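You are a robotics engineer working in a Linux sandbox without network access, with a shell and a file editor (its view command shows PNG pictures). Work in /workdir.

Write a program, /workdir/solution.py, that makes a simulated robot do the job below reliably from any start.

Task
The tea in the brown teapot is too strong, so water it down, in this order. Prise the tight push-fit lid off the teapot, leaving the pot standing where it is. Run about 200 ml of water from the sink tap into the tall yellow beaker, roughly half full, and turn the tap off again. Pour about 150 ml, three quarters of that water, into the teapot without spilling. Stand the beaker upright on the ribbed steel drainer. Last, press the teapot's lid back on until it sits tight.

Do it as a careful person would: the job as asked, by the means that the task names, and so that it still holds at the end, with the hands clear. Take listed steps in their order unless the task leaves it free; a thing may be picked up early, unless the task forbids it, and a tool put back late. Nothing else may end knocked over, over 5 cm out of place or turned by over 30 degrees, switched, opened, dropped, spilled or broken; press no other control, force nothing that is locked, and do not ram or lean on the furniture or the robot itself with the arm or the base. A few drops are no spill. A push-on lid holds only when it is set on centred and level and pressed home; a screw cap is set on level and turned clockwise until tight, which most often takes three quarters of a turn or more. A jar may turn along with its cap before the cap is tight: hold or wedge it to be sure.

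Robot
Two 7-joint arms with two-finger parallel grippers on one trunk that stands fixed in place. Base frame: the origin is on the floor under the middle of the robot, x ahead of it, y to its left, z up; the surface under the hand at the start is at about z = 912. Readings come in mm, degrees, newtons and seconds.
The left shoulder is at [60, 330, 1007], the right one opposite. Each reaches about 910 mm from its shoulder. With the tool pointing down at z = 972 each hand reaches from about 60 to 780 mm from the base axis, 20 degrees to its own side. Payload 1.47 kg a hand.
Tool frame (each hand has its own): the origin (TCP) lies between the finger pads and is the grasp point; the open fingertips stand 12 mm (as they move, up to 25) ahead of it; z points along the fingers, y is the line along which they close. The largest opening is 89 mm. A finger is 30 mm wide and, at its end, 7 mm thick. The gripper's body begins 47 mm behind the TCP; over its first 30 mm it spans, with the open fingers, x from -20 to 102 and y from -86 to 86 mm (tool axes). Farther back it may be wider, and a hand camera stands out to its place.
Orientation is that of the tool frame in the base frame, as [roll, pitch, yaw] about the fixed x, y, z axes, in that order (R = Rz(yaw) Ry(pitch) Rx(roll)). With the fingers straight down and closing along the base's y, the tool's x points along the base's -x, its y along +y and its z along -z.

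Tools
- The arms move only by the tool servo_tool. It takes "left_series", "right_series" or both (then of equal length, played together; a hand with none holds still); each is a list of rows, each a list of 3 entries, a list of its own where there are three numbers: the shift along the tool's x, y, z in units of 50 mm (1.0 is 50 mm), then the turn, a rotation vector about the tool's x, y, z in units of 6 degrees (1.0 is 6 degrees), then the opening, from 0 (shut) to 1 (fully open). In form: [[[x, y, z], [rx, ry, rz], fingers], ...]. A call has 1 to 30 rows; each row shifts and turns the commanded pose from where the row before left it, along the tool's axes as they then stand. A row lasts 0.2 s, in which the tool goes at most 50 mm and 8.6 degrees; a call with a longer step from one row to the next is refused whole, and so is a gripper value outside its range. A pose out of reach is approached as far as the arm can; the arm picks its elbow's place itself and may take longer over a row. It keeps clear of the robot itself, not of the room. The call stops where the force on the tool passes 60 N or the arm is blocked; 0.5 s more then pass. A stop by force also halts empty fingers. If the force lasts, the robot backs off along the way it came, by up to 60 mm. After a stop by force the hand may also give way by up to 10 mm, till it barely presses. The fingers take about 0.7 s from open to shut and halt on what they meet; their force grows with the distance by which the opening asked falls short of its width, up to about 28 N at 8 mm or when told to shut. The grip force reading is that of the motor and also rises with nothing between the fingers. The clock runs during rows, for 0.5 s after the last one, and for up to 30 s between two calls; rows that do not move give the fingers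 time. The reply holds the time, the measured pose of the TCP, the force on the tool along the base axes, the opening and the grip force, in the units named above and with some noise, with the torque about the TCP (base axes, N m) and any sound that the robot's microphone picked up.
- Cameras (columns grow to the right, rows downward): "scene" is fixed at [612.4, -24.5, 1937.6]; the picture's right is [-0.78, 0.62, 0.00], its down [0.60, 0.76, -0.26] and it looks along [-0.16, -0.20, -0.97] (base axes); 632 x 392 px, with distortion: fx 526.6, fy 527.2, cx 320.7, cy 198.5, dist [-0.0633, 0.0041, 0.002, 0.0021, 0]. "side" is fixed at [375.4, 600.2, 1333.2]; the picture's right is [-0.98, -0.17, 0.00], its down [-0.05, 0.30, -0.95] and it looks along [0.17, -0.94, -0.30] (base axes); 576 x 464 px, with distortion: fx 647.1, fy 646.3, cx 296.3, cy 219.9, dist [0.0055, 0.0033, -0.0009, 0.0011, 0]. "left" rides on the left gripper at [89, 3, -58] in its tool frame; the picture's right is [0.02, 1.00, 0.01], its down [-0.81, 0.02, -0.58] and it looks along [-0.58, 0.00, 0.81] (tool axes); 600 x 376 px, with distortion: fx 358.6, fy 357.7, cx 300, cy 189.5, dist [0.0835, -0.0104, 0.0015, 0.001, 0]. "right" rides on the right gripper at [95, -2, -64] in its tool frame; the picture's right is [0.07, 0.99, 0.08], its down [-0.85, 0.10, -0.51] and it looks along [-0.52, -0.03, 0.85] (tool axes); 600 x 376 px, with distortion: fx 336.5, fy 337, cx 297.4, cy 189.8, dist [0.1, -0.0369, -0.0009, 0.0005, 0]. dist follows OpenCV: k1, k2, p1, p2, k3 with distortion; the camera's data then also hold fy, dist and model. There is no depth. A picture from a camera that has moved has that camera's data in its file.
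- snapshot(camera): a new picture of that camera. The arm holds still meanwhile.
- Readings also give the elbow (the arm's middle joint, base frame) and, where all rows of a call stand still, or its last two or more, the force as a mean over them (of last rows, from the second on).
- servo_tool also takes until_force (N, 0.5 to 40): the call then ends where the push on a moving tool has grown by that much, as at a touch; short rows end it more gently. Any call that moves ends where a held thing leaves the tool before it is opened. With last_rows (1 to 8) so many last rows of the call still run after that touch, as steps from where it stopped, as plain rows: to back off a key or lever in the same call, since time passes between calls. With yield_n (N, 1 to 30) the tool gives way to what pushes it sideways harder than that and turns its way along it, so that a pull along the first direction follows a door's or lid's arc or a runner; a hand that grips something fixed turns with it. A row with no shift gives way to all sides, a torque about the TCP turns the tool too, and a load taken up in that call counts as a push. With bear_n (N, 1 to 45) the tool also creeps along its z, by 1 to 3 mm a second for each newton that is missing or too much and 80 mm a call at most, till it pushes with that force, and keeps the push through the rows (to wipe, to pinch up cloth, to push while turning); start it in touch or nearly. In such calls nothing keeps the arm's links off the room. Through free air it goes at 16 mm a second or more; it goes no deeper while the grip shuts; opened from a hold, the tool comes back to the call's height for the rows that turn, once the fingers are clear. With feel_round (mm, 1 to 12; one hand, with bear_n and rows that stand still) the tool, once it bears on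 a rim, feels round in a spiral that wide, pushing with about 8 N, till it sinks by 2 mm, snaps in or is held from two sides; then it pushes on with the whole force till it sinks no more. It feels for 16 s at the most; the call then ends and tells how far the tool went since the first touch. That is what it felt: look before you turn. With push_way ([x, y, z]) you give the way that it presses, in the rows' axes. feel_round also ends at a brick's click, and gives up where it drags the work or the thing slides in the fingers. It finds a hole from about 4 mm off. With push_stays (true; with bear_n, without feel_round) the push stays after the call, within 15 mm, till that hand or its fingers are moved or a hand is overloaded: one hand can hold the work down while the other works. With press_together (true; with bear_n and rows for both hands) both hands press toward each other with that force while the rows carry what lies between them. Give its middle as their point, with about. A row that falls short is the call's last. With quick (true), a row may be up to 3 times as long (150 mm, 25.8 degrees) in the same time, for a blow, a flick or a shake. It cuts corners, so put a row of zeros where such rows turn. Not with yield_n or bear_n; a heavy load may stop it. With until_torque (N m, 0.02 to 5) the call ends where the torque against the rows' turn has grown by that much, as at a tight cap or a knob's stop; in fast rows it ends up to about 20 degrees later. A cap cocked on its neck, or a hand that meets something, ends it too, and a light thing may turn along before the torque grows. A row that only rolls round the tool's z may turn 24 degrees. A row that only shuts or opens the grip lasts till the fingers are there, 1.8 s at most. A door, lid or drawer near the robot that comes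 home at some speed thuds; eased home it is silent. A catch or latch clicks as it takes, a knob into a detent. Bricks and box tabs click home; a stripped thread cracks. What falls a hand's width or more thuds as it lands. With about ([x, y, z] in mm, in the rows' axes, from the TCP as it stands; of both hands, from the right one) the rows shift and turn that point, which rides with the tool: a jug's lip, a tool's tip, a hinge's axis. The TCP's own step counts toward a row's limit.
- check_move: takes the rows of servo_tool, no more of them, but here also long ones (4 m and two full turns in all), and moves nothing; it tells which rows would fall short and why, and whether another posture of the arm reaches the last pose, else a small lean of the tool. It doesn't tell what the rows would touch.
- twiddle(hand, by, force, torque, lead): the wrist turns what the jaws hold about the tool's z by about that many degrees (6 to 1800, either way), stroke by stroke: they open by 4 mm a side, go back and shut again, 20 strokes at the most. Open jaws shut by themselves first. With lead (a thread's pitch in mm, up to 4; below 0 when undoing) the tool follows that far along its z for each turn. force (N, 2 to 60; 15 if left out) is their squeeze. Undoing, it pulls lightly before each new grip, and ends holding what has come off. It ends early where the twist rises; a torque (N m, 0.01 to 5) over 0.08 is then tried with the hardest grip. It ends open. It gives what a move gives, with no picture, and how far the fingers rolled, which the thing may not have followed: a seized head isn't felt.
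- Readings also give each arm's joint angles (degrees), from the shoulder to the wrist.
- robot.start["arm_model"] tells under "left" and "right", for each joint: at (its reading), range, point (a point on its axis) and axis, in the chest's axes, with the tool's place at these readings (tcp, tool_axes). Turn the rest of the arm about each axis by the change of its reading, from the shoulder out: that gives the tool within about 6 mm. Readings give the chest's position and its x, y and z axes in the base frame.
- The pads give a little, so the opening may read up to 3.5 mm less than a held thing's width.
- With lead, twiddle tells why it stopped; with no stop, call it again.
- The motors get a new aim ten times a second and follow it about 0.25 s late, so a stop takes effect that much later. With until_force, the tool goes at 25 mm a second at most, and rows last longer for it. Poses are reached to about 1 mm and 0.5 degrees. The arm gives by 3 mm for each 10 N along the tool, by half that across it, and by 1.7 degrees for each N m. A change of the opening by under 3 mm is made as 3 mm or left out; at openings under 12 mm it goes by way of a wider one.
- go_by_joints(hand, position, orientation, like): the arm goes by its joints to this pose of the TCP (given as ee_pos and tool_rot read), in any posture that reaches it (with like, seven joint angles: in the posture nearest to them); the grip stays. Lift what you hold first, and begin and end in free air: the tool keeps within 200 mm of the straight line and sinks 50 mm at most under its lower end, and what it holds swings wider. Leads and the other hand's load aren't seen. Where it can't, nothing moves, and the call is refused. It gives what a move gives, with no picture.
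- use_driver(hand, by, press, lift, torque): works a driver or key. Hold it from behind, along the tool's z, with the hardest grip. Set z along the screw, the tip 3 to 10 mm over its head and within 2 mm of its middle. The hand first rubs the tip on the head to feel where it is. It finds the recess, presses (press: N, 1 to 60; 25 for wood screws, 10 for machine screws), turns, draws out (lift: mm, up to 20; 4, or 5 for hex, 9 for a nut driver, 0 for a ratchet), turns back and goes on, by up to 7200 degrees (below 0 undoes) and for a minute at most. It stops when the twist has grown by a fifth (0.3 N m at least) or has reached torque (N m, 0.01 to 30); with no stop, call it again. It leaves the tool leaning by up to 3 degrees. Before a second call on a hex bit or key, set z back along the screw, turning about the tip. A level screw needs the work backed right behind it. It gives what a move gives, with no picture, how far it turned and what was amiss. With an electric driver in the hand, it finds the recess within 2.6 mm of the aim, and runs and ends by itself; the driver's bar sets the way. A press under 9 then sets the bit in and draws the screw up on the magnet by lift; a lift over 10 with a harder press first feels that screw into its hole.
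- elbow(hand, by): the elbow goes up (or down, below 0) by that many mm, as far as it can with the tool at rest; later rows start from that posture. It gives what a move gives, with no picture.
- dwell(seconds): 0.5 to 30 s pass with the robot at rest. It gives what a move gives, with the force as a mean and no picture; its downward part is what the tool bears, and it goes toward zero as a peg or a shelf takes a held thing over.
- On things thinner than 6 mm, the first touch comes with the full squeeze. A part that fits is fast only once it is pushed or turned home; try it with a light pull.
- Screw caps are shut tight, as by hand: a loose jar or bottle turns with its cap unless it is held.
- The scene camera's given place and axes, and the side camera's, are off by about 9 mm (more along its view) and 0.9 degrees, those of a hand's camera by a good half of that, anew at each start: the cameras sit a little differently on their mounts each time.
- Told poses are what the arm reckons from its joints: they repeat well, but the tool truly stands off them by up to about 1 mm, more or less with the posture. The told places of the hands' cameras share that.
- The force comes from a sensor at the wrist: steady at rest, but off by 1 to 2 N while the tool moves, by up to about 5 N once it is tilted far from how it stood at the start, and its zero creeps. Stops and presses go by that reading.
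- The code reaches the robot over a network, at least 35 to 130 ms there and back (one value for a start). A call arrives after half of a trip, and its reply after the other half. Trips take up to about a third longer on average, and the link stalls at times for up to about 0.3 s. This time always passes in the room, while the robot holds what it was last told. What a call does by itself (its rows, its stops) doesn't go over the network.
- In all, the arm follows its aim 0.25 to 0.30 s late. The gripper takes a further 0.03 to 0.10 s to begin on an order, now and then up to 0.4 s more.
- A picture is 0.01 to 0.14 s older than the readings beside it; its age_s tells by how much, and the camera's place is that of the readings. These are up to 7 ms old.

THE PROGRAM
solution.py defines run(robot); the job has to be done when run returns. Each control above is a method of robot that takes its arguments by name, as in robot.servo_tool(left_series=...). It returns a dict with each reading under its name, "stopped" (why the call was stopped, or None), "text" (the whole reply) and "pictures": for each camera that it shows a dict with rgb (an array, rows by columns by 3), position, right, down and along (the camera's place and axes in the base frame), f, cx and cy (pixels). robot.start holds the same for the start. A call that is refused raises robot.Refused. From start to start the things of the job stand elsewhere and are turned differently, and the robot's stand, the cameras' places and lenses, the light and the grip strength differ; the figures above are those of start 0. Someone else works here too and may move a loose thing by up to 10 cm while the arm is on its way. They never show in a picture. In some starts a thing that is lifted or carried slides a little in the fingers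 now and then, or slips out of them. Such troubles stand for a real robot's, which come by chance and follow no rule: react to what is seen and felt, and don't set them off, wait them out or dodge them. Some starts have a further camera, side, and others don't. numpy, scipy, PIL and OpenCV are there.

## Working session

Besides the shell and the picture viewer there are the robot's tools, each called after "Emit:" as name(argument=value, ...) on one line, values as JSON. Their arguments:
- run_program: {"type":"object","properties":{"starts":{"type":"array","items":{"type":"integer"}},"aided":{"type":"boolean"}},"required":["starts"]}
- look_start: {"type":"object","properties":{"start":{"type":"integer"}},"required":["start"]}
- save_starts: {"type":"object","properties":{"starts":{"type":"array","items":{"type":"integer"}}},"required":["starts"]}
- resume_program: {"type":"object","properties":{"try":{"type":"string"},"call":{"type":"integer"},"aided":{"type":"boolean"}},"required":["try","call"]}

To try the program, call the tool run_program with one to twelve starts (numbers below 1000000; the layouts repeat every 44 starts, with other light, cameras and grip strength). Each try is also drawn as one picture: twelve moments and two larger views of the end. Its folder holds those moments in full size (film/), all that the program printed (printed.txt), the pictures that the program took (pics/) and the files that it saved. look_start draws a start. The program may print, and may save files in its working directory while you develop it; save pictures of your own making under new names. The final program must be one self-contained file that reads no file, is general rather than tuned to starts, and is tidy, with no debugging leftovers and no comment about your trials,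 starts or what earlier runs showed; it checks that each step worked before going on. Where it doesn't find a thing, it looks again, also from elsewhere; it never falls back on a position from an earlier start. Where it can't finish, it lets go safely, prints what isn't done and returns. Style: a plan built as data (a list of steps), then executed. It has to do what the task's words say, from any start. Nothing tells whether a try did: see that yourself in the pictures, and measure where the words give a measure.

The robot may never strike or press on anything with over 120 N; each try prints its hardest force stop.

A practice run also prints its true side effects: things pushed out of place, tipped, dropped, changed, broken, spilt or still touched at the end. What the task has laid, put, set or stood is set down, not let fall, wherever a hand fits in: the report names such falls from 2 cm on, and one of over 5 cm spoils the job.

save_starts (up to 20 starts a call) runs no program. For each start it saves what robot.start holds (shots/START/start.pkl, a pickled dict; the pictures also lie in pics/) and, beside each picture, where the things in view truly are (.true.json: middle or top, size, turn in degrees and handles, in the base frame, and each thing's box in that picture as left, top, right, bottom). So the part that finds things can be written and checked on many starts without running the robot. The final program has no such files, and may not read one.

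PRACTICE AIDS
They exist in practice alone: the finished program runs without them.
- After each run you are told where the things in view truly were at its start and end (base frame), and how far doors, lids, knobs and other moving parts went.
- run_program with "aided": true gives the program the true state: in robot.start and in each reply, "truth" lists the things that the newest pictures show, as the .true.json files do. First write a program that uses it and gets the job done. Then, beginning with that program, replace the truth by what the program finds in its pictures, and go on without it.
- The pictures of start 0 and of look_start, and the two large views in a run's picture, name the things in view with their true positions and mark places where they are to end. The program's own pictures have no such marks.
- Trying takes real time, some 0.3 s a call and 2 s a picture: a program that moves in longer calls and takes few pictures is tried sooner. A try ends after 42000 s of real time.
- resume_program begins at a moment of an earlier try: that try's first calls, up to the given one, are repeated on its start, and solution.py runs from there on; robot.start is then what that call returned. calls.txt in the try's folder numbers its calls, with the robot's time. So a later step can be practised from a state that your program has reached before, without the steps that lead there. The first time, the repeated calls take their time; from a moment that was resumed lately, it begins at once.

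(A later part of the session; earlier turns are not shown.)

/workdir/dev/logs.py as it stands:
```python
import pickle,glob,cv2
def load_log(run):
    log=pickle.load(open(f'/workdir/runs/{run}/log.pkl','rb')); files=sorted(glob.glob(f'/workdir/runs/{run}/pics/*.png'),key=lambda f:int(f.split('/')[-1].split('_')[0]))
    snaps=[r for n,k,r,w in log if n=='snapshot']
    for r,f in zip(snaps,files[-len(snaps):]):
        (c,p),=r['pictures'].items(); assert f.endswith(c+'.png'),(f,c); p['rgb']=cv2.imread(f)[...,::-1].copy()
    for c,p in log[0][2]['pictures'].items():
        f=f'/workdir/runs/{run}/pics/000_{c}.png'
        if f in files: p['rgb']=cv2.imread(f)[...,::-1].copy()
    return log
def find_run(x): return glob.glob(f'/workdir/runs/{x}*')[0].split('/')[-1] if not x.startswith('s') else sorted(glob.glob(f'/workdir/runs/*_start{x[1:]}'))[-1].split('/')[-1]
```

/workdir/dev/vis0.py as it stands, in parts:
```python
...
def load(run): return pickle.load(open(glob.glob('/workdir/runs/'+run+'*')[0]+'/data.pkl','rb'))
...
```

View /tmp/a.png

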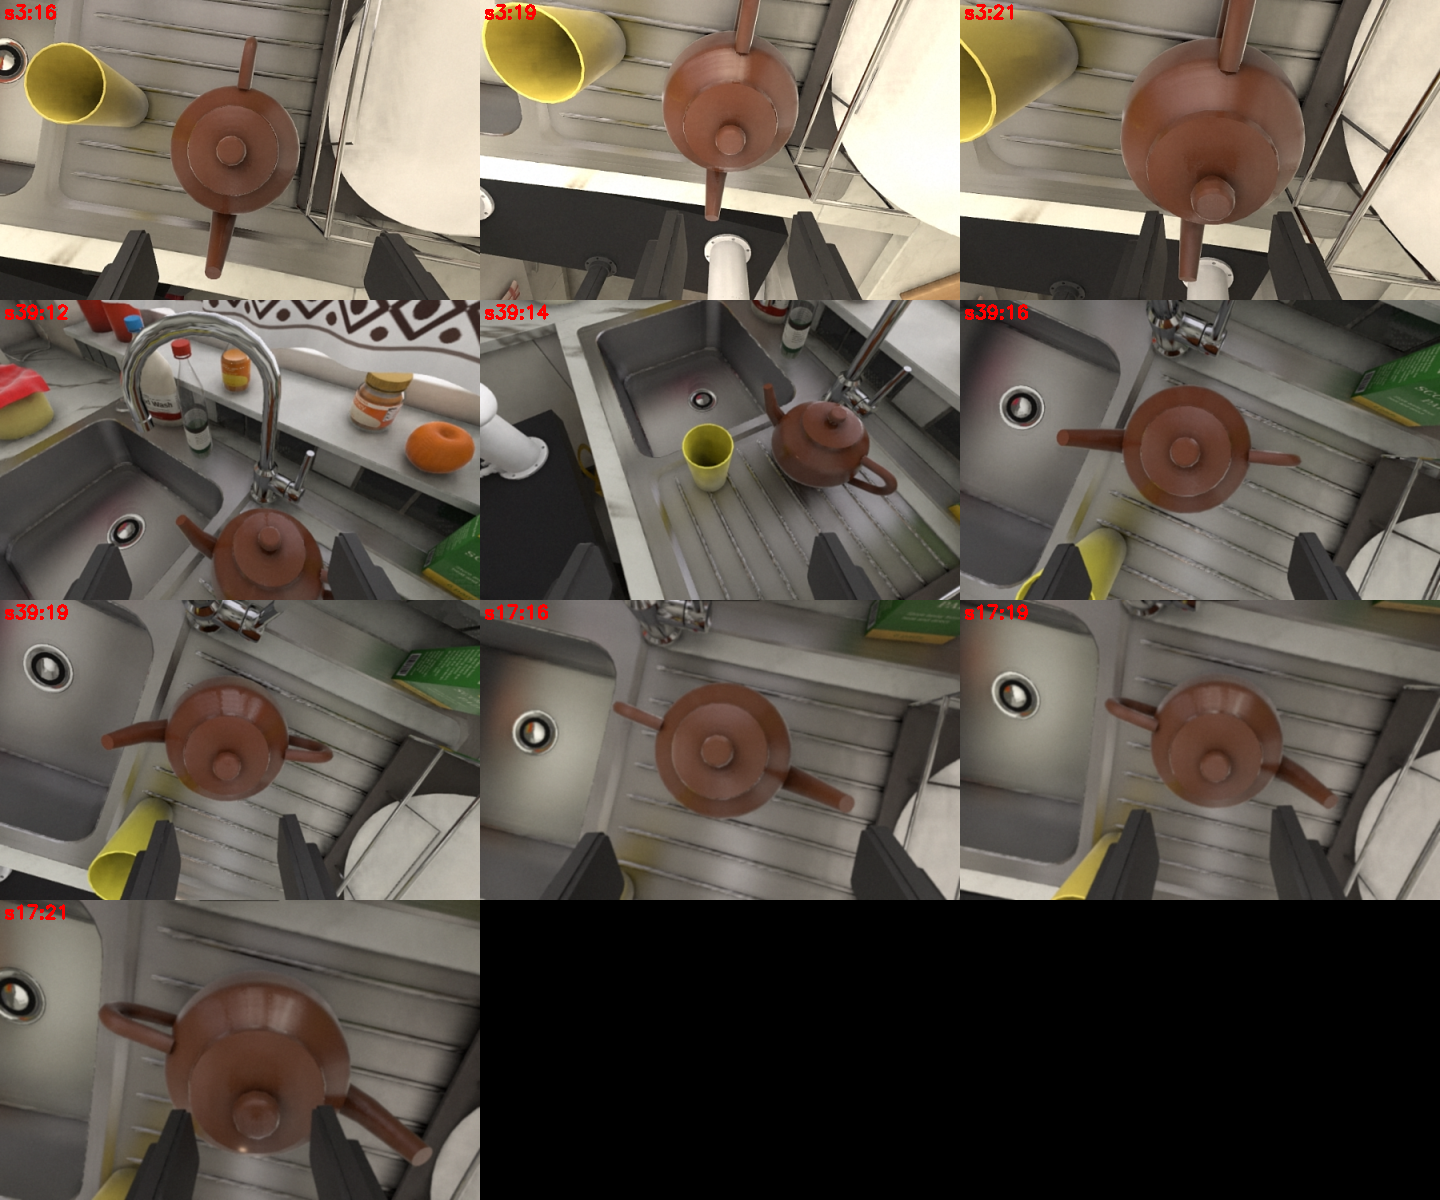

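```bash
cd /workdir; cat > dev/calls.py <<'E'
import sys,pickle;sys.path.insert(0,'/workdir/dev')
from logs import find_run
import numpy as np
np.set_printoptions(precision=1,suppress=True,linewidth=200)
log=pickle.load(open(f'/workdir/runs/{find_run(sys.argv[1])}/log.pkl','rb'))
for i in eval(sys.argv[2]):
    if i>=len(log): break
    n,k,r,w=log[i]
    if isinstance(r,str): print(i,n,r); continue
    h=k.get('hand') or ('left' if 'left_series' in k else 'right'); T={t['name']:t for t in r.get('truth') or []}
    print(i,n[:5],h[0],r.get('t'),r.get(h+'_ee_pos'),r.get(h+'_contact_force'),r.get(h+'_grip_width'),r.get('heard') or '',(r.get('stopped') or '')[11:int(sys.argv[4]) if len(sys.argv)>4 else 17],*[(x,np.array(T[x]['centre']).astype(int).tolist(),T[x].get('tilt')) for x in sys.argv[3].split(',') if x in T])
E
python dev/calls.py s17 "range(141,161)" "teapot,teapot lid"; python dev/calls.py s1 "range(135,139)" "teapot,teapot lid"; python dev/calls.py s5 "range(137,141)" "teapot,teapot lid"
```

```text
141 servo r 237.3 [676.8, -214.3, 1105.8] [-0.3, -0.4, -0.1] 24.8   ('teapot', [674, -218, 962], 0) ('teapot lid', [675, -215, 1080], 1)
142 snaps r None None None None   ('teapot', [674, -218, 962], 0) ('teapot lid', [675, -215, 1079], 1)
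143 servo r 239.2 [677.3, -214.5, 1071.4] [-0.1, 0.0, 0.1] 24.8   ('teapot', [674, -218, 962], 0) ('teapot lid', [675, -215, 1046], 1)
144 servo r 242.5 [677.7, -214.4, 1062.1] [-0.2, -0.3, -0.2] 24.8  row 13 ('teapot', [675, -217, 962], 0) ('teapot lid', [676, -215, 1037], 0)
145 servo r 243.6 [680.5, -214.7, 1072.2] [-0.1, 0.2, -0.9] 24.8   ('teapot', [675, -218, 962], 0) ('teapot lid', [678, -215, 1047], 1)
146 servo r 247.1 [681.1, -214.2, 1061.2] [-0.2, -0.1, 0.4] 24.8  row 14 ('teapot', [675, -217, 962], 0) ('teapot lid', [679, -215, 1036], 0)
147 servo r 248.2 [678.7, -210.7, 1071.5] [0.2, 0.1, -0.3] 24.8   ('teapot', [675, -217, 962], 0) ('teapot lid', [676, -211, 1046], 1)
148 servo r 251.8 [679.2, -211.2, 1061.1] [-0.2, -0.5, 0.5] 24.8  row 14 ('teapot', [676, -217, 962], 0) ('teapot lid', [677, -212, 1036], 0)
149 servo r 252.9 [675.0, -211.2, 1072.5] [0.0, -0.2, -0.3] 24.8   ('teapot', [676, -217, 962], 0) ('teapot lid', [672, -212, 1047], 1)
150 servo r 256.6 [675.7, -211.5, 1060.8] [0.1, -0.1, 0.8] 24.8  row 15 ('teapot', [676, -217, 962], 0) ('teapot lid', [674, -212, 1036], 0)
151 servo r 257.7 [672.6, -214.0, 1071.9] [0.1, -0.1, -0.4] 24.8   ('teapot', [676, -217, 962], 0) ('teapot lid', [670, -215, 1047], 1)
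152 servo r 261.2 [674.0, -213.9, 1061.2] [-0.4, -0.1, 0.9] 24.8  row 14 ('teapot', [677, -217, 962], 0) ('teapot lid', [672, -215, 1036], 0)
153 servo r 262.4 [675.0, -217.4, 1071.5] [-0.1, 0.1, -0.5] 24.8   ('teapot', [677, -217, 962], 0) ('teapot lid', [673, -218, 1046], 1)
154 servo r 265.9 [676.0, -217.5, 1061.1] [-0.6, -0.4, 0.5] 24.8  row 14 ('teapot', [677, -217, 962], 0) ('teapot lid', [674, -218, 1036], 0)
155 servo r 267.0 [678.0, -217.6, 1072.1] [-0.2, 0.3, -0.3] 24.8   ('teapot', [677, -217, 962], 0) ('teapot lid', [676, -218, 1047], 0)
156 servo r 270.7 [679.9, -217.2, 1060.8] [0.3, -0.1, 1.2] 24.8  row 14 ('teapot', [679, -216, 962], 0) ('teapot lid', [678, -218, 1036], 0)
157 servo r 271.9 [683.2, -214.4, 1071.6] [-0.2, 0.0, -0.3] 24.8   ('teapot', [679, -216, 962], 0) ('teapot lid', [680, -215, 1047], 1)
158 servo r 275.3 [684.0, -214.2, 1061.9] [-0.4, -0.4, 0.9] 24.8 snap row 14 ('teapot', [681, -217, 962], 0) ('teapot lid', [682, -215, 1037], 0)
159 servo r 277.0 [684.1, -214.2, 1061.9] [-0.1, -0.3, 0.2] 47.5   ('teapot', [681, -217, 962], 0) ('teapot lid', [682, -215, 1037], 0)
160 servo r 278.5 [684.5, -214.8, 1131.8] [0.4, -0.4, 0.1] 47.5   ('teapot', [681, -217, 962], 0) ('teapot lid', [682, -215, 1037], 0)
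135 snaps r None None None None   ('teapot', [617, -188, 964], 0) ('teapot lid', [621, -188, 1080], 3)
136 servo r 218.7 [628.1, -186.1, 1076.1] [-0.4, -0.6, -1.2] 24.4   ('teapot', [617, -188, 964], 0) ('teapot lid', [621, -187, 1048], 3)
137 servo r 221.7 [628.1, -186.5, 1067.0] [-0.3, -0.3, 0.4] 24.4 snap row 12 ('teapot', [619, -187, 964], 0) ('teapot lid', [622, -187, 1039], 1)
138 servo r 223.3 [628.2, -186.3, 1067.0] [-0.2, -0.3, 0.5] 48.5   ('teapot', [619, -187, 964], 0) ('teapot lid', [621, -187, 1039], 0)
137 snaps r None None None None   ('teapot', [553, -66, 968], 0) ('teapot lid', [554, -63, 1084], 1)
138 servo r 231.5 [556.5, -61.5, 1079.6] [-0.1, -0.7, -0.2] 25.2   ('teapot', [553, -66, 968], 0) ('teapot lid', [554, -63, 1053], 1)
139 servo r 234.7 [555.6, -61.8, 1068.6] [-2.5, -2.0, 2.5] 25.2 snap row 13 ('teapot', [553, -66, 968], 0) ('teapot lid', [553, -63, 1042], 0)
140 servo r 236.7 [555.5, -61.8, 1068.7] [0.0, -0.4, 0.3] 47.7   ('teapot', [553, -66, 968], 0) ('teapot lid', [553, -64, 1043], 0)
```

```bash
cd /workdir && ls && ls src dev runs 2>/dev/null | head -100 && wc -l src/*.py
```

```text
dev
pics
runs
shots
solution.py
src
start0
dev:
build.py
cal0.pkl
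cal0b.pkl
calls.py
debug.py
e1.py
e2.py
e3.py
e4.py
e5.py
e6.py
e7.py
e8.py
e9.py
ed.py
kin0.py
layouts.pkl
lib0.py
logs.py
ls_truth.py
mock.py
mock_extra.py
mont.py
pics.py
replay.py
show.py
v0.py
vis0.py
x1.py
x2.py
x3.py

runs:
004_start0
005_start0
006_start0
006_start2
007_start2
008_start2
009_start2
010_start2
011_start2
012_start2
013_start2
014_start0
015_start2
016_start2
017_start2
018_start2
019_start46
020_start46
021_start46
022_start46
023_start1
023_start17
023_start3
023_start36
023_start39
023_start5

src:
a_base.py
b_arm.py
c_shapes.py
d_view.py
e_hand.py
f_world.py
g_plan.py
h_find.py
i_eyes.py
j_strokes.py
k_job.py
  117 src/a_base.py
   93 src/b_arm.py
  106 src/c_shapes.py
  101 src/d_view.py
  139 src/e_hand.py
   83 src/f_world.py
  221 src/g_plan.py
  146 src/h_find.py
  170 src/i_eyes.py
  132 src/j_strokes.py
  484 src/k_job.py
 1792 total
```

```bash
cd /workdir && cat src/a_base.py src/b_arm.py src/c_shapes.py
```

```text
"""Water down the tea: lid off, fill the beaker at the tap, pour, beaker down, lid on.

Lengths are in mm, angles in degrees, forces in N and volumes in ml. The job is the
list PLAN at the end of this file.
"""
import contextlib
import copy
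import itertools
import re
import warnings
from dataclasses import dataclass, field, replace

import cv2
import numpy as np
from scipy import ndimage
from scipy.optimize import least_squares
from scipy.spatial.transform import Rotation

HANDS = ("left", "right")
UP = np.array([0.0, 0.0, 1.0])
FULL_OPENING = 89.0


class Failed(Exception):
    """A step did not work."""


class Moved(Failed):
    """A thing is no longer where it was seen."""


class NoWay(Failed):
    """No free way was found for a move."""


class Refused(Failed):
    """The robot did not make a move as it was asked to."""


# ---------------------------------------------------------------- geometry

def turn(vector):
    return Rotation.from_rotvec(np.radians(vector)).as_matrix()


def turn_vector(matrix):
    return np.degrees(Rotation.from_matrix(matrix).as_rotvec())


def pose(place, axes=None):
    result = np.eye(4)
    result[:3, 3] = place
    if axes is not None:
        result[:3, :3] = axes
    return result


def shifted(frame, by):
    return pose(by) @ frame


def turned(frame, point, vector):
    axes = turn(vector)
    return pose(point - axes @ point, axes) @ frame


def carry(frame, points):
    return np.asarray(points, float) @ frame[:3, :3].T + frame[:3, 3]


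def length(vectors):
    return np.sqrt(np.sum(np.square(vectors), axis=-1))


def unit(vectors):
    return vectors / np.maximum(length(vectors), 1e-9)[..., None]


def heading(azimuth):
    angle = np.radians(azimuth)
    return np.stack([np.cos(angle), np.sin(angle), 0 * angle], axis=-1)


def azimuth_of(vector):
    return np.degrees(np.arctan2(vector[1], vector[0]))


def aim(azimuth, pitch, roll=0.0):
    """Tool axes with the fingers along an azimuth, pitched down, and the camera on top."""
    level = np.array([[0.0, 0, 1], [0, -1, 0], [1, 0, 0]])
    return turn(UP * azimuth) @ turn([0, pitch, 0]) @ level @ turn(UP * roll)


def trace(frames, mm=20.0, degrees=5.0):
    """Poses along straight lines through the frames, without the first."""
    result = []
    for start, end in zip(frames, frames[1:]):
        shift = end[:3, 3] - start[:3, 3]
        twist = turn_vector(start[:3, :3].T @ end[:3, :3])
        count = int(np.ceil(max(length(shift) / mm, length(twist) / degrees, 1)))
        parts = np.arange(1, count + 1) / count
        result += [pose(start[:3, 3] + part * shift, start[:3, :3] @ axes)
                   for part, axes in zip(parts, turn(np.outer(parts, twist)))]
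    return result


def beads(knots, spacing):
    """Rows spaced evenly along a polyline; columns after the third go along with it."""
    knots = np.asarray(knots, float)
    run = np.r_[0, np.cumsum(length(np.diff(knots[:, :3], axis=0)))]
    at = np.linspace(0, run[-1], int(run[-1] / spacing) + 2)
    return np.column_stack([np.interp(at, run, column) for column in knots.T])


def carry_balls(frame, balls):
    return np.column_stack([carry(frame, balls[:, :3]), balls[:, 3]])


# ---------------------------------------------------------------- the arms

# Balls that fill each link: (joints that carry it, joint at its origin, joint whose axis runs
# along it, joint whose axis is its side), then rows of (across, side, along, radius).
LINK_BALLS = [
    ((1, 1, 0, 1), [(0, 0, -170, 55), (0, 0, -90, 52), (0, -5, 0, 60)]),
    ((2, 1, 2, 1), [(0, -68, 0, 55), (0, -65, 60, 48), (0, -32, 115, 48), (0, 0, 165, 48)]),
    ((3, 3, 2, 3), [(-45, 0, -80, 46), (-22, 0, -40, 48), (0, 0, 0, 54)]),
    ((4, 3, 4, 3), [(0, 58, 0, 50), (-35, 62, 35, 45), (-68, 50, 75, 44),
                    (-77, 22, 120, 44), (-77, 0, 160, 45)]),
    ((5, 4, 4, 5), [(0, 0, -150, 44), (0, 20, -118, 40), (0, 52, -88, 35), (0, 70, -48, 37),
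                    (0, 64, 0, 45)]),
    ((6, 5, 6, 5), [(0, 0, 0, 50), (-38, 0, 0, 48), (-76, 0, 0, 47), (-42, 0, 32, 42),
                    (-76, 0, 45, 41)]),
]
PALM_BALLS = [(0, 0, -170, 41), (0, 42, -170, 14), (0, 16, -132, 40), (0, -16, -132, 40),
              (0, 22, -98, 34), (0, -22, -98, 34), (0, 28, -66, 27), (0, -28, -66, 27),
              (0, 0, -72, 27), (-42, 0, -112, 22), (-42, 0, -92, 22), (58, 0, -110, 16)]
# One finger's balls, shut and fully open.
FINGER_BALLS = np.array([
    [(8, 3, 17, 8), (-8, 3, 17, 8), (8, 6, 2, 9), (-8, 6, 2, 9), (0, 12, -20, 17),
     (0, 40, -50, 14)],
    [(8, 48, 5, 8), (-8, 48, 5, 8), (8, 51, -10, 9), (-8, 51, -10, 9), (0, 56, -34, 17),
     (0, 74, -66, 14)]], float)


class Arm:
    """Kinematics and bulk of one arm, for whole batches of postures."""

    def __init__(self, model, chest, camera):
        self.zero = np.array(model["at"])
        self.low, self.high = np.array(model["range"]).T
        self.points = carry(chest, model["point"])
        self.axes = unit(np.array(model["axis"]) @ chest[:3, :3].T)
        self.tool = chest @ pose(model["tcp"], turn(turn_vector(np.array(model["tool_axes"]).T)))
        self.shoulder = self.points[0]
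        self.camera = camera
        self.cross = np.array([np.cross(np.eye(3), axis) for axis in self.axes])
        outward = np.sign(self.axes[0, 2])
        carriers, balls = [], []
        for (carrier, origin, along, side), rows in LINK_BALLS:
            along, side = outward * self.axes[along], self.axes[side]
            frame = pose(self.points[origin], np.column_stack([np.cross(side, along), -outward * side, along]))
            balls.append(carry_balls(frame, np.array(rows, float)))
            carriers += [carrier] * len(rows)
        self.link_balls, self.carriers = np.vstack(balls), np.array(carriers)

    def motions(self, joints):
        """How each link has moved from the model's posture: (postures, 8, 4, 4)."""
        angle = np.radians(joints - self.zero)[..., None, None]
        step = np.tile(np.eye(4), (len(joints), 7, 1, 1))
        step[..., :3, :3] += np.sin(angle) * self.cross + (1 - np.cos(angle)) * (self.cross @ self.cross)
        step[..., :3, 3] = self.points - (step[..., :3, :3] @ self.points[..., None])[..., 0]
        chain = np.tile(np.eye(4), (len(joints), 8, 1, 1))
        for joint in range(7):
            chain[:, joint + 1] = chain[:, joint] @ step[:, joint]
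        return chain

    def tools(self, joints):
        return self.motions(joints)[:, 7] @ self.tool

    def approach(self, joints, goals, rounds):
        """Move toward the goal poses by the least joint motion, as the servo does."""
        for _ in range(rounds):
            chain = self.motions(joints)
            tool = chain[:, 7] @ self.tool
            axes = (chain[:, :7, :3, :3] @ self.axes[..., None])[..., 0]
            points = (chain[:, :7, :3, :3] @ self.points[..., None])[..., 0] + chain[:, :7, :3, 3]
            rates = np.concatenate([np.cross(axes, tool[:, None, :3, 3] - points) / 1000, axes], axis=2)
            twist = turn_vector(goals[:, :3, :3] @ tool[:, :3, :3].transpose(0, 2, 1))
            error = np.hstack([(goals[:, :3, 3] - tool[:, :3, 3]) / 1000, np.radians(twist)])
            square = rates.transpose(0, 2, 1) @ rates + 2e-5 * np.eye(6)
            step = np.degrees(rates @ np.linalg.solve(square, error[..., None]))[..., 0]
            step /= np.maximum(np.abs(step).max(axis=1, keepdims=True) / 25, 1)
            joints = np.clip(joints + step, self.low, self.high)
        return joints, length(error) * 1000

    def hand_balls(self, opening):
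        """The gripper's balls in the tool frame; the first eight are the fingertips."""
        part = opening / FULL_OPENING
        finger = FINGER_BALLS[0] + (FINGER_BALLS[1] - FINGER_BALLS[0]) * [part, part, part ** 2, part]
        fingers = np.stack([finger, finger * [1, -1, 1, 1]], axis=1).reshape(-1, 4)
        return np.vstack([fingers, PALM_BALLS, np.r_[self.camera + [4, 0, -14], 25]])

    def balls(self, joints, hand_balls):
        """Centres (postures, balls, 3) and radii of the links' balls, then the hand's."""
        chain = self.motions(joints)
        frames = np.concatenate([chain, chain[:, 7:] @ self.tool], axis=1)
        frames = frames[:, np.r_[self.carriers, [8] * len(hand_balls)].astype(int)]
        balls = np.vstack([self.link_balls, hand_balls])
        return np.einsum("nbij,bj->nbi", frames[..., :3, :3], balls[:, :3]) + frames[..., :3, 3], balls[:, 3]


# ---------------------------------------------------------------- the things' shapes

# Profiles are (radius, height) in a frame at the middle of the thing's foot.
POT_PROFILE = np.array([(48, 0), (74, 44), (73.4, 56), (66.6, 93), (46, 120)], float)
LID_PROFILE = np.array([(43.3, 1), (42.3, 7), (10, 14)], float)
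BEAKER_PROFILE = np.array([(30, 0), (36.9, 125)], float)
POT_HEIGHT, MOUTH_RADIUS = 120.0, 40.0
LID_SEAT_HEIGHT, LID_HEIGHT, LID_RADIUS, KNOB_HEIGHT, KNOB_WIDTH = 119.0, 34.0, 43.0, 24.0, 25.0
BEAKER_HEIGHT, BEAKER_RADIUS, BEAKER_WALL, BEAKER_FLOOR = 125.0, 36.9, 2.0, 5.0
# Tubes are rows of (x, y, z, radius). The pot's spout points along its x.
POT_SPOUT = [(75, 0, 55, 18), (98, 0, 68, 14), (116, 0, 112, 11)]
POT_HANDLE = [(-70, 0, 98, 8), (-100, 0, 100, 8), (-116, 0, 80, 8), (-112, 0, 55, 8), (-78, 0, 35, 8)]

# The sink's frame is at the tap's foot, with x toward the wall and y toward the bowl.
TAP_COLUMN = [(0, 0, 14, 20.5), (0, 0, 76, 20.5)]
TAP_RISER = [(0, 0, 92, 11.5), (0, 0, 233, 11.5)]
LEVER_HUB = [(0, -26, 54, 17), (0, -66, 54, 17)]
LEVER_ROD = [(0, -60, 75, 5.5), (0, -66, 156, 5.5)]
LEVER_PIVOT, LEVER_HANDLE, LEVER_WIDTH = np.array([0, -64.5, 54]), np.array([0, -64.5, 139]), 12.0
OUTLET = np.array([180.0, 0.0, 180.0])
TAP_NECK = [(90 - 90 * np.cos(a), 0, 233 + 90 * np.sin(a), 11.5) for a in np.linspace(0, np.pi, 19)]
TAP_NECK += [(*OUTLET + 10 * UP, 12.5)]
# Rectangles and boxes are (least x, most x, least y, most y[, least z, most z]).
BOWL = (-412, -42, 46, 477)
FREE_DRAINER = (-402, -20, -314, 8)
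DRAIN = (-196, 261, -158)
RIBS_X = np.linspace(-368, -55, 8)
KITCHEN = {
    "drainer and worktop": (-500, 300, -1500, BOWL[2], -900, 0),
    "far worktop": (-500, 300, BOWL[3], 1500, -900, 0),
    "bowl's front": (-500, BOWL[0], 0, 500, -900, 0),
    "bowl's back": (BOWL[1], 300, 0, 500, -900, 0),
    "cupboards": (-1500, 300, -1500, 1500, -900, -80),
    "dish rack": (-360, -28, -900, -316, 0, 138),
    "plates, low": (-335, -55, -900, -358, 0, 215),
    "plates, middle": (-308, -82, -900, -362, 0, 255),
    "plates, high": (-268, -122, -900, -366, 0, 280),
    "scouring pads": (8, 300, -900, -225, 0, 142),
    "washing-up liquid": (-8, 300, 128, 204, 0, 260),
    "hand wash": (-36, 300, 260, 400, 0, 260),
    "things beyond the bowl": (-480, 300, 530, 1500, 0, 260),
    "curtain": (35, 300, -1500, 1500, 262, 1500),
    "sill and wall": (65, 600, -1500, 1500, -900, 1500),
    "corner units": (-1500, 300, -1500, -850, -900, 1500),
}
# These are in the base frame: the camera's pole, and where the kitchen may be till the sink is found.
POLE = (-180, -85, -75, 45, 0, 2500)
UNSEEN_KITCHEN = [(230, 2000, -2000, 2000, 0, 1190), (620, 2000, -2000, 2000, 0, 2500)]


def ring(radius, height, count=48):
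    return radius * heading(np.arange(count) * 360 / count) + height * UP


def lathe(profile, count=48):
    return np.vstack([ring(radius, height, count) for radius, height in profile])


def hull_outline(corners, eye, count=90):
    """Points and outward normals along the outline of a convex body seen from the eye."""
    middle = corners.mean(axis=0)
    ahead = unit(middle - eye)
    plane = np.linalg.svd(ahead[None])[2][1:]
    flat = (corners - eye) @ plane.T / ((corners - eye) @ ahead)[:, None]
    order = cv2.convexHull((flat * 1000).astype(np.float32), returnPoints=False)[:, 0]
    after = np.roll(order, -1)
    run = np.r_[0, np.cumsum(length(flat[after] - flat[order]))]
    part, side = np.modf(np.interp((np.arange(count) + 0.5) / count * run[-1], run, np.arange(len(run))))
    start, end = corners[order[side.astype(int)]], corners[after[side.astype(int)]]
    points = start + part[:, None] * (end - start)
    normals = unit(np.cross(end - start, points - eye))
    return points, normals * np.sign(np.sum(normals * (points - middle), axis=1))[:, None]


def tube_outline(tube, eye):
    """Points along both edges of a tube seen from the eye, and the edges' directions."""
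    along = unit(np.gradient(tube[:, :3], axis=0))
    out = unit(np.cross(along, tube[:, :3] - eye)) * tube[:, 3:]
    return np.concatenate([tube[:, :3] + out, tube[:, :3] - out], axis=-2), np.vstack([along, along])



def ball_ring(radius, height, size, count):
    return np.column_stack([ring(radius, height, count), np.full(count, size)])


def beaker_bore(height):
    return np.interp(height, *BEAKER_PROFILE.T[::-1]) - BEAKER_WALL


def beaker_cells():
    """The middles of the cubes of 8 cubic mm that fill the beaker."""
    cells = np.mgrid[-37:38:2, -37:38:2, BEAKER_FLOOR + 1:BEAKER_HEIGHT:2].reshape(3, -1).T
    cells = cells[length(cells[:, :2]) < beaker_bore(cells[:, 2])]
    return cells + np.random.default_rng(0).uniform(-1, 1, cells.shape)


BEAKER_CELLS = beaker_cells()
# Spout and handle look alike from above, so room is left for both on either side.
POT_ARMS = np.vstack([beads(POT_SPOUT, 14), beads(POT_HANDLE, 14)])
POT_BALLS = np.vstack([(0, 0, 48, 74), ball_ring(41, 86, 27, 12), ball_ring(39, 113, 7, 20),
                       POT_ARMS, POT_ARMS * [-1, 1, 1, 1]])
LID_BALLS = np.vstack([(0, 0, 22, 13), ball_ring(35, 16, 8, 16)])
BEAKER_BALLS = np.vstack([(0, 0, 42, 33), (0, 0, 66, 34), (0, 0, 90, 35), ball_ring(21, 19, 10, 8),
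                          ball_ring(27, 116, 11, 10)])
```

```bash
cd /workdir && cat src/d_view.py src/e_hand.py src/f_world.py
```

```text
# ---------------------------------------------------------------- seeing

MOUNT_DOUBT = np.array([5, 5, 9, 0.55, 0.55, 0.55])


def nudged(frame, change):
    return frame @ pose(change[:3], turn(change[3:]))


class Camera:
    """A camera's colour cast, and how far it sits from where it is said to be."""

    def __init__(self, name, picture):
        self.name = name
        self.mount = np.zeros(6)
        pixels = picture["rgb"].reshape(-1, 3).astype(float)
        pixels = pixels[(pixels.min(axis=1) > 40) & (pixels.max(axis=1) < 240)]
        self.cast = np.median(pixels / pixels.mean(axis=1, keepdims=True), axis=0)


class View:
    """One picture, with maps of its colours and of what the robot's own bulk hides."""

    def __init__(self, camera, picture, robot_balls=np.zeros((0, 4))):
        self.camera, self.picture, self.robot_balls = camera, picture, robot_balls
        axes = np.column_stack([picture[key] for key in ("right", "down", "along")])
        self.told = pose(picture["position"], turn(turn_vector(axes)))
        self.focal = np.array([picture["f"], picture.get("fy", picture["f"])])
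        self.centre = np.array([picture["cx"], picture["cy"]])
        self.lens = np.array(picture.get("dist", np.zeros(5)), float)
        self.rgb = cv2.GaussianBlur((picture["rgb"] / camera.cast).astype(np.float32), (0, 0), 0.7)
        red, green, blue = self.rgb.transpose(2, 0, 1)
        total = red + green + blue + 30
        self.colours = {
            "brown": np.clip((red - green - np.maximum(green - blue - 0.12 * total, 0)) / total / 0.08, 0, 1),
            "yellow": np.clip((np.minimum(red, green) - blue - 1.5 * np.abs(red - green)) / total / 0.12, 0, 1),
            "dark": np.clip(3 * (0.85 - total / ndimage.maximum_filter(total, 11)), 0, 1)}
        self.paleness = (blue + 2) / (red + green + 8)
        self.slopes = np.gradient(np.log(total + 60))[::-1]
        self.open = np.ones(red.shape, np.float32)

    def frame(self, mount=None):
        return nudged(self.told, self.camera.mount if mount is None else mount)

    def eye(self):
        return self.frame()[:3, 3]

    def pixels(self, points, mount=None):
        frame = self.frame(mount)
        local = (points - frame[:3, 3]) @ frame[:3, :3]
        flat = np.clip(local[..., :2] / np.maximum(local[..., 2:], 1e-3), -4, 4)
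        x, y = flat[..., 0], flat[..., 1]
        k1, k2, p1, p2, k3 = self.lens
        r2 = np.minimum(x * x + y * y, 1.3)
        gain = 1 + r2 * (k1 + r2 * (k2 + r2 * k3))
        bent = np.stack([x * gain + 2 * p1 * x * y + p2 * (r2 + 2 * x * x),
                         y * gain + 2 * p2 * x * y + p1 * (r2 + 2 * y * y)], axis=-1)
        return bent * self.focal + self.centre

    def rays(self, pixels):
        flat = cv2.undistortPoints(((pixels - self.centre) / self.focal)[:, None], np.eye(3), self.lens)[:, 0]
        return unit(np.column_stack([flat, np.ones(len(flat))])) @ self.frame()[:3, :3].T

    def sample(self, image, pixels):
        return ndimage.map_coordinates(image, [pixels[..., 1], pixels[..., 0]], order=1, cval=0.0)

    def behind(self, balls):
        """The same view, with what these balls cover marked as hidden."""
        view = copy.copy(self)
        view.open = self.open.copy()
        frame = self.frame()
        toward = balls[:, :3] - frame[:3, 3]
        across = unit(np.cross(toward, frame[:3, 1]))
        planes = np.stack([across, np.cross(unit(toward), across)], axis=1)
        rims = balls[:, None, :3] + ring(1.05, 0, 12)[:, :2] @ planes * balls[:, 3, None, None]
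        ahead = ((rims - frame[:3, 3]) @ frame[:3, 2]).min(axis=1) > 5
        for rim in self.pixels(rims[ahead]):
            cv2.fillConvexPoly(view.open, rim.round().astype(np.int32), 0.0)
        return view

    def edges(self, colour, points, normals, reach):
        """Where the colour ends, within reach (pixels) of each point along its normal.

        Gives the pixels, the normals in the picture, which points are in sight and which found an edge.
        """
        start = self.pixels(points)
        across = unit(self.pixels(points + 0.5 * normals) - start)
        steps = np.arange(-reach - 3, reach + 3.1, 0.5)
        lines = start[:, None] + steps[:, None] * across[:, None]
        shade = np.stack([self.sample(self.rgb[..., band], lines) for band in range(3)], axis=-1)
        slope = length(shade[:, 7:-5] - shade[:, 5:-7]) / (shade[:, 6:-6].mean(axis=-1) + 40)
        tint = self.sample(self.colours[colour], lines)
        strength = slope * np.clip(tint[:, :-12] - 1.5 * tint[:, 12:] - 0.15, 0, 0.3)
        best = strength[:, 1:-1].argmax(axis=1) + 1
        before, peak, after = (strength[np.arange(len(best)), best + side] for side in (-1, 0, 1))
        fine = np.clip((after - before) / np.maximum(2 * (2 * peak - before - after), 1e-9), -1, 1)
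        sighted = self.sample(self.open, lines).min(axis=1) > 0.5
        found = sighted & (peak > 0.008) & (peak >= np.maximum(before, after))
        return start + (steps[best + 6] + 0.5 * fine)[:, None] * across, across, sighted, found



# ---------------------------------------------------------------- working the robot

def between_fingers(frame):
    """The nearest frame, in the tool's, of a round thing that the fingers are shut on."""
    return pose(frame[:3, 3] * [1, 0, 1], turn([0, np.degrees(np.arctan2(frame[0, 2], frame[2, 2])), 0]))


class Link:
    """The robot's controls, with the latest readings and the sounds heard so far."""

    def __init__(self, robot):
        self.robot, self.readings, self.sounds = robot, dict(robot.start), []

    def call(self, control, **arguments):
        try:
            reply = getattr(self.robot, control)(**arguments)
        except self.robot.Refused as refusal:
            raise Refused(f"{control} was refused: {refusal}") from refusal
        self.readings.update(reply)
        if reply.get("heard"):
            self.sounds.append(str(reply["heard"]))
        return reply

    def lid_is_tight(self):
        """The lid snaps as it goes home and pops as it comes loose."""
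        return re.findall("snap|pop", " ".join(self.sounds))[-1:] == ["snap"]

    def wait(self, seconds):
        return self.call("dwell", seconds=float(np.clip(seconds, 0.5, 30)))["t"]


class Hand:
    """One arm with its gripper, its camera and the thing that it holds."""

    def __init__(self, name, link):
        self.name, self.link, self.load, self.asked = name, link, None, FULL_OPENING
        self.side = 1 if name == "left" else -1
        self.way_out = []
        readings = link.readings
        picture = readings["pictures"].get(name) or self.picture()
        self.camera = Camera(name, picture)
        self.lens = np.linalg.inv(self.tool()) @ View(self.camera, picture).told
        chest = pose(readings["chest position"], np.array(readings["chest axes"]).T)
        self.arm = Arm(readings["arm_model"][name], chest, self.lens[:3, 3])

    def reading(self, what):
        return np.array(self.link.readings[f"{self.name}_{what}"], float)

    def tool(self):
        axes = Rotation.from_euler("xyz", self.reading("tool_rot"), degrees=True).as_matrix()
        return pose(self.reading("ee_pos"), axes)

    def joints(self):
        return self.reading("joint angles")

    def width(self):
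        return float(self.reading("grip_width"))

    def force(self):
        return self.reading("contact_force")

    def picture(self):
        return self.link.call("snapshot", camera=self.name)["pictures"][self.name]

    def bulk(self):
        """The arm's balls as it stands."""
        centres, radii = self.arm.balls(self.joints()[None], np.zeros((0, 4)))
        gripper = carry_balls(self.tool(), self.arm.hand_balls(self.width()))
        return np.vstack([np.column_stack([centres[0], radii]), gripper])

    def send(self, steps, **options):
        """Play steps given in the tool's frame; tells why they were stopped, if they were."""
        rows = [[(step[:3, 3] / 50).tolist(), (turn_vector(step[:3, :3]) / 6).tolist(),
                 self.asked / FULL_OPENING] for step in steps]
        for first in range(0, len(rows), 30):
            series = {f"{self.name}_series": rows[first:first + 30]}
            stopped = self.link.call("servo_tool", **series, **options)["stopped"]
            self.check_load()
            if stopped:
                return stopped
        return None

    def check_load(self):
        if self.load and self.width() < self.load.width - 12:
            lost = self.load
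            self.release(FULL_OPENING)
            lost.fallen = True
            raise Failed(f"the {lost.name} slipped out of the fingers")

    def feel(self, frames, mm=40.0, degrees=7.0, **options):
        """Move through the frames; tells why the move was stopped, if it was."""
        path = [self.tool()]
        path += trace(path + list(frames), mm, degrees)
        return self.send([np.linalg.inv(a) @ b for a, b in zip(path, path[1:])], **options)

    def glide(self, frames, mm=40.0, degrees=7.0, **options):
        """Move through the frames in free air."""
        stopped = self.feel(frames, mm, degrees, **options)
        if stopped or length((self.tool() - frames[-1])[:3, 3]) > 12:
            raise Failed(f"the {self.name} hand did not get there: {stopped or 'it fell short'}")

    def back_out(self):
        """Leave a tight place by the shifts noted on the way in."""
        shifts, self.way_out = self.way_out, []
        if shifts:
            self.glide([shifted(self.tool(), shift) for shift in np.cumsum(shifts, axis=0)], mm=22)

    def grip(self, opening):
        if opening != self.asked:
            self.asked = opening
            self.send([np.eye(4)] * 3)

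    def swing(self, joints):
        """Go to a posture by the joints."""
        goal = self.arm.tools(joints[None])[0]
        with warnings.catch_warnings():
            warnings.simplefilter("ignore")
            angles = Rotation.from_matrix(goal[:3, :3]).as_euler("xyz", degrees=True)
        reply = self.link.call("go_by_joints", hand=self.name, position=goal[:3, 3].tolist(),
                               orientation=angles.tolist(), like=joints.tolist())
        self.check_load()
        if reply["stopped"] or np.abs(self.joints() - joints).max() > 15:
            raise Refused(f"the {self.name} arm did not take the posture: {reply['stopped']}")

    def take(self, thing):
        self.grip(0.0)
        if abs(self.width() - thing.width) > 5:
            self.grip(min(thing.width + 25, FULL_OPENING))
            raise Failed(f"the fingers did not shut on the {thing.name}")
        thing.frame = between_fingers(np.linalg.inv(self.tool()) @ thing.frame)
        thing.hand, thing.handled, self.load = self, True, thing

    def release(self, opening):
        if self.load:
            self.load.frame, self.load.hand = self.load.pose(), None
        self.load = None
        self.grip(opening)


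# ---------------------------------------------------------------- what is known of the room

@dataclass(eq=False)
class Thing:
    """A loose thing. Its frame is in the tool's while a hand holds it, and None till it is found."""
    name: str
    colour: str
    profile: np.ndarray
    balls: np.ndarray
    width: float = 0.0
    frame: np.ndarray = None
    hand: Hand = None
    handled: bool = False
    fallen: bool = False

    def pose(self):
        return self.hand.tool() @ self.frame if self.hand else self.frame

    def foot(self):
        return self.pose()[:3, 3]

    def outlines(self, frame, eye):
        """Rows of (colour within, points, outward normals) for the edges that show from the eye."""
        return [(self.colour, *hull_outline(carry(frame, lathe(self.profile)), eye))]

    def bulk(self):
        return np.zeros((0, 4)) if self.frame is None else carry_balls(self.pose(), self.balls)


class Teapot(Thing):
    covered = True

    def outlines(self, frame, eye):
        """Glaze seen at a slant mirrors the steel, so only its crisp edges count, and the open mouth."""
        (colour, points, normals), = super().outlines(frame, eye)
        heights = points[:, 2] - frame[2, 3]
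        slanted = (heights < 90) & (unit(eye - points)[:, 2] > 0.82)
        crisp = (normals[:, 2] > -0.3) & (heights < 112) & ~slanted
        mouth = ("dark", carry(frame, ring(MOUTH_RADIUS, POT_HEIGHT, 60)), ring(1, 0, 60) @ frame[:3, :3].T)
        return [(colour, points[crisp], normals[crisp])] + ([] if self.covered else [mouth])


class World:
    def __init__(self, robot):
        self.link = Link(robot)
        self.hands = self.left, self.right = [Hand(name, self.link) for name in HANDS]
        self.things = self.pot, self.lid, self.beaker = (
            Teapot("teapot", "brown", POT_PROFILE, POT_BALLS),
            Thing("lid", "brown", LID_PROFILE, LID_BALLS, KNOB_WIDTH),
            Thing("beaker", "yellow", BEAKER_PROFILE, BEAKER_BALLS, 70.0))
        self.top, self.water = 912.0, 0.0
        self.sink = self.neck = None
        self.reserved = np.zeros((0, 4))

    def other(self, hand):
        return self.right if hand is self.left else self.left

    def boxes(self):
        """Pairs of a frame and the boxes that stand in it."""
        if self.sink is None:
            return [(np.eye(4), np.array([POLE, *UNSEEN_KITCHEN]))]
        return [(np.eye(4), np.array([POLE])), (self.sink, np.array(list(KITCHEN.values())))]

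    def balls(self, without=()):
        """The tap's and the things' balls, leaving out those named."""
        parts = {thing.name: thing.bulk() for thing in self.things}
        if self.sink is not None:
            body = np.vstack([beads(tube, 14) for tube in (TAP_COLUMN, TAP_RISER, LEVER_HUB)])
            parts["tap"] = np.vstack([carry_balls(self.sink, body), carry_balls(self.neck, beads(TAP_NECK, 14))])
            parts["lever"] = carry_balls(self.sink, beads(LEVER_ROD, 10))
        return np.vstack([np.zeros((0, 4))] + [balls for name, balls in parts.items() if name not in without])

    def free_spots(self, thing, border, spacing=25):
        """Places on the drainer for the thing, each with its gap to the other things."""
        x0, x1, y0, y1 = np.array(FREE_DRAINER) + border * np.array([1, -1, 1, -1])
        grid = itertools.product(*(np.linspace(a, b, int((b - a) / spacing) + 2) for a, b in ((x0, x1), (y0, y1))), [0])
        spots = carry(self.sink, list(grid))
        spots[:, 2] = self.top
        balls = self.balls([thing.name])
        gaps = (length(spots[:, None, :2] - balls[:, :2]) - balls[:, 3]).min(axis=1) - thing.profile[:, 0].max()
        return [(spot, gap) for spot, gap in zip(spots, gaps) if gap > 8]
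```

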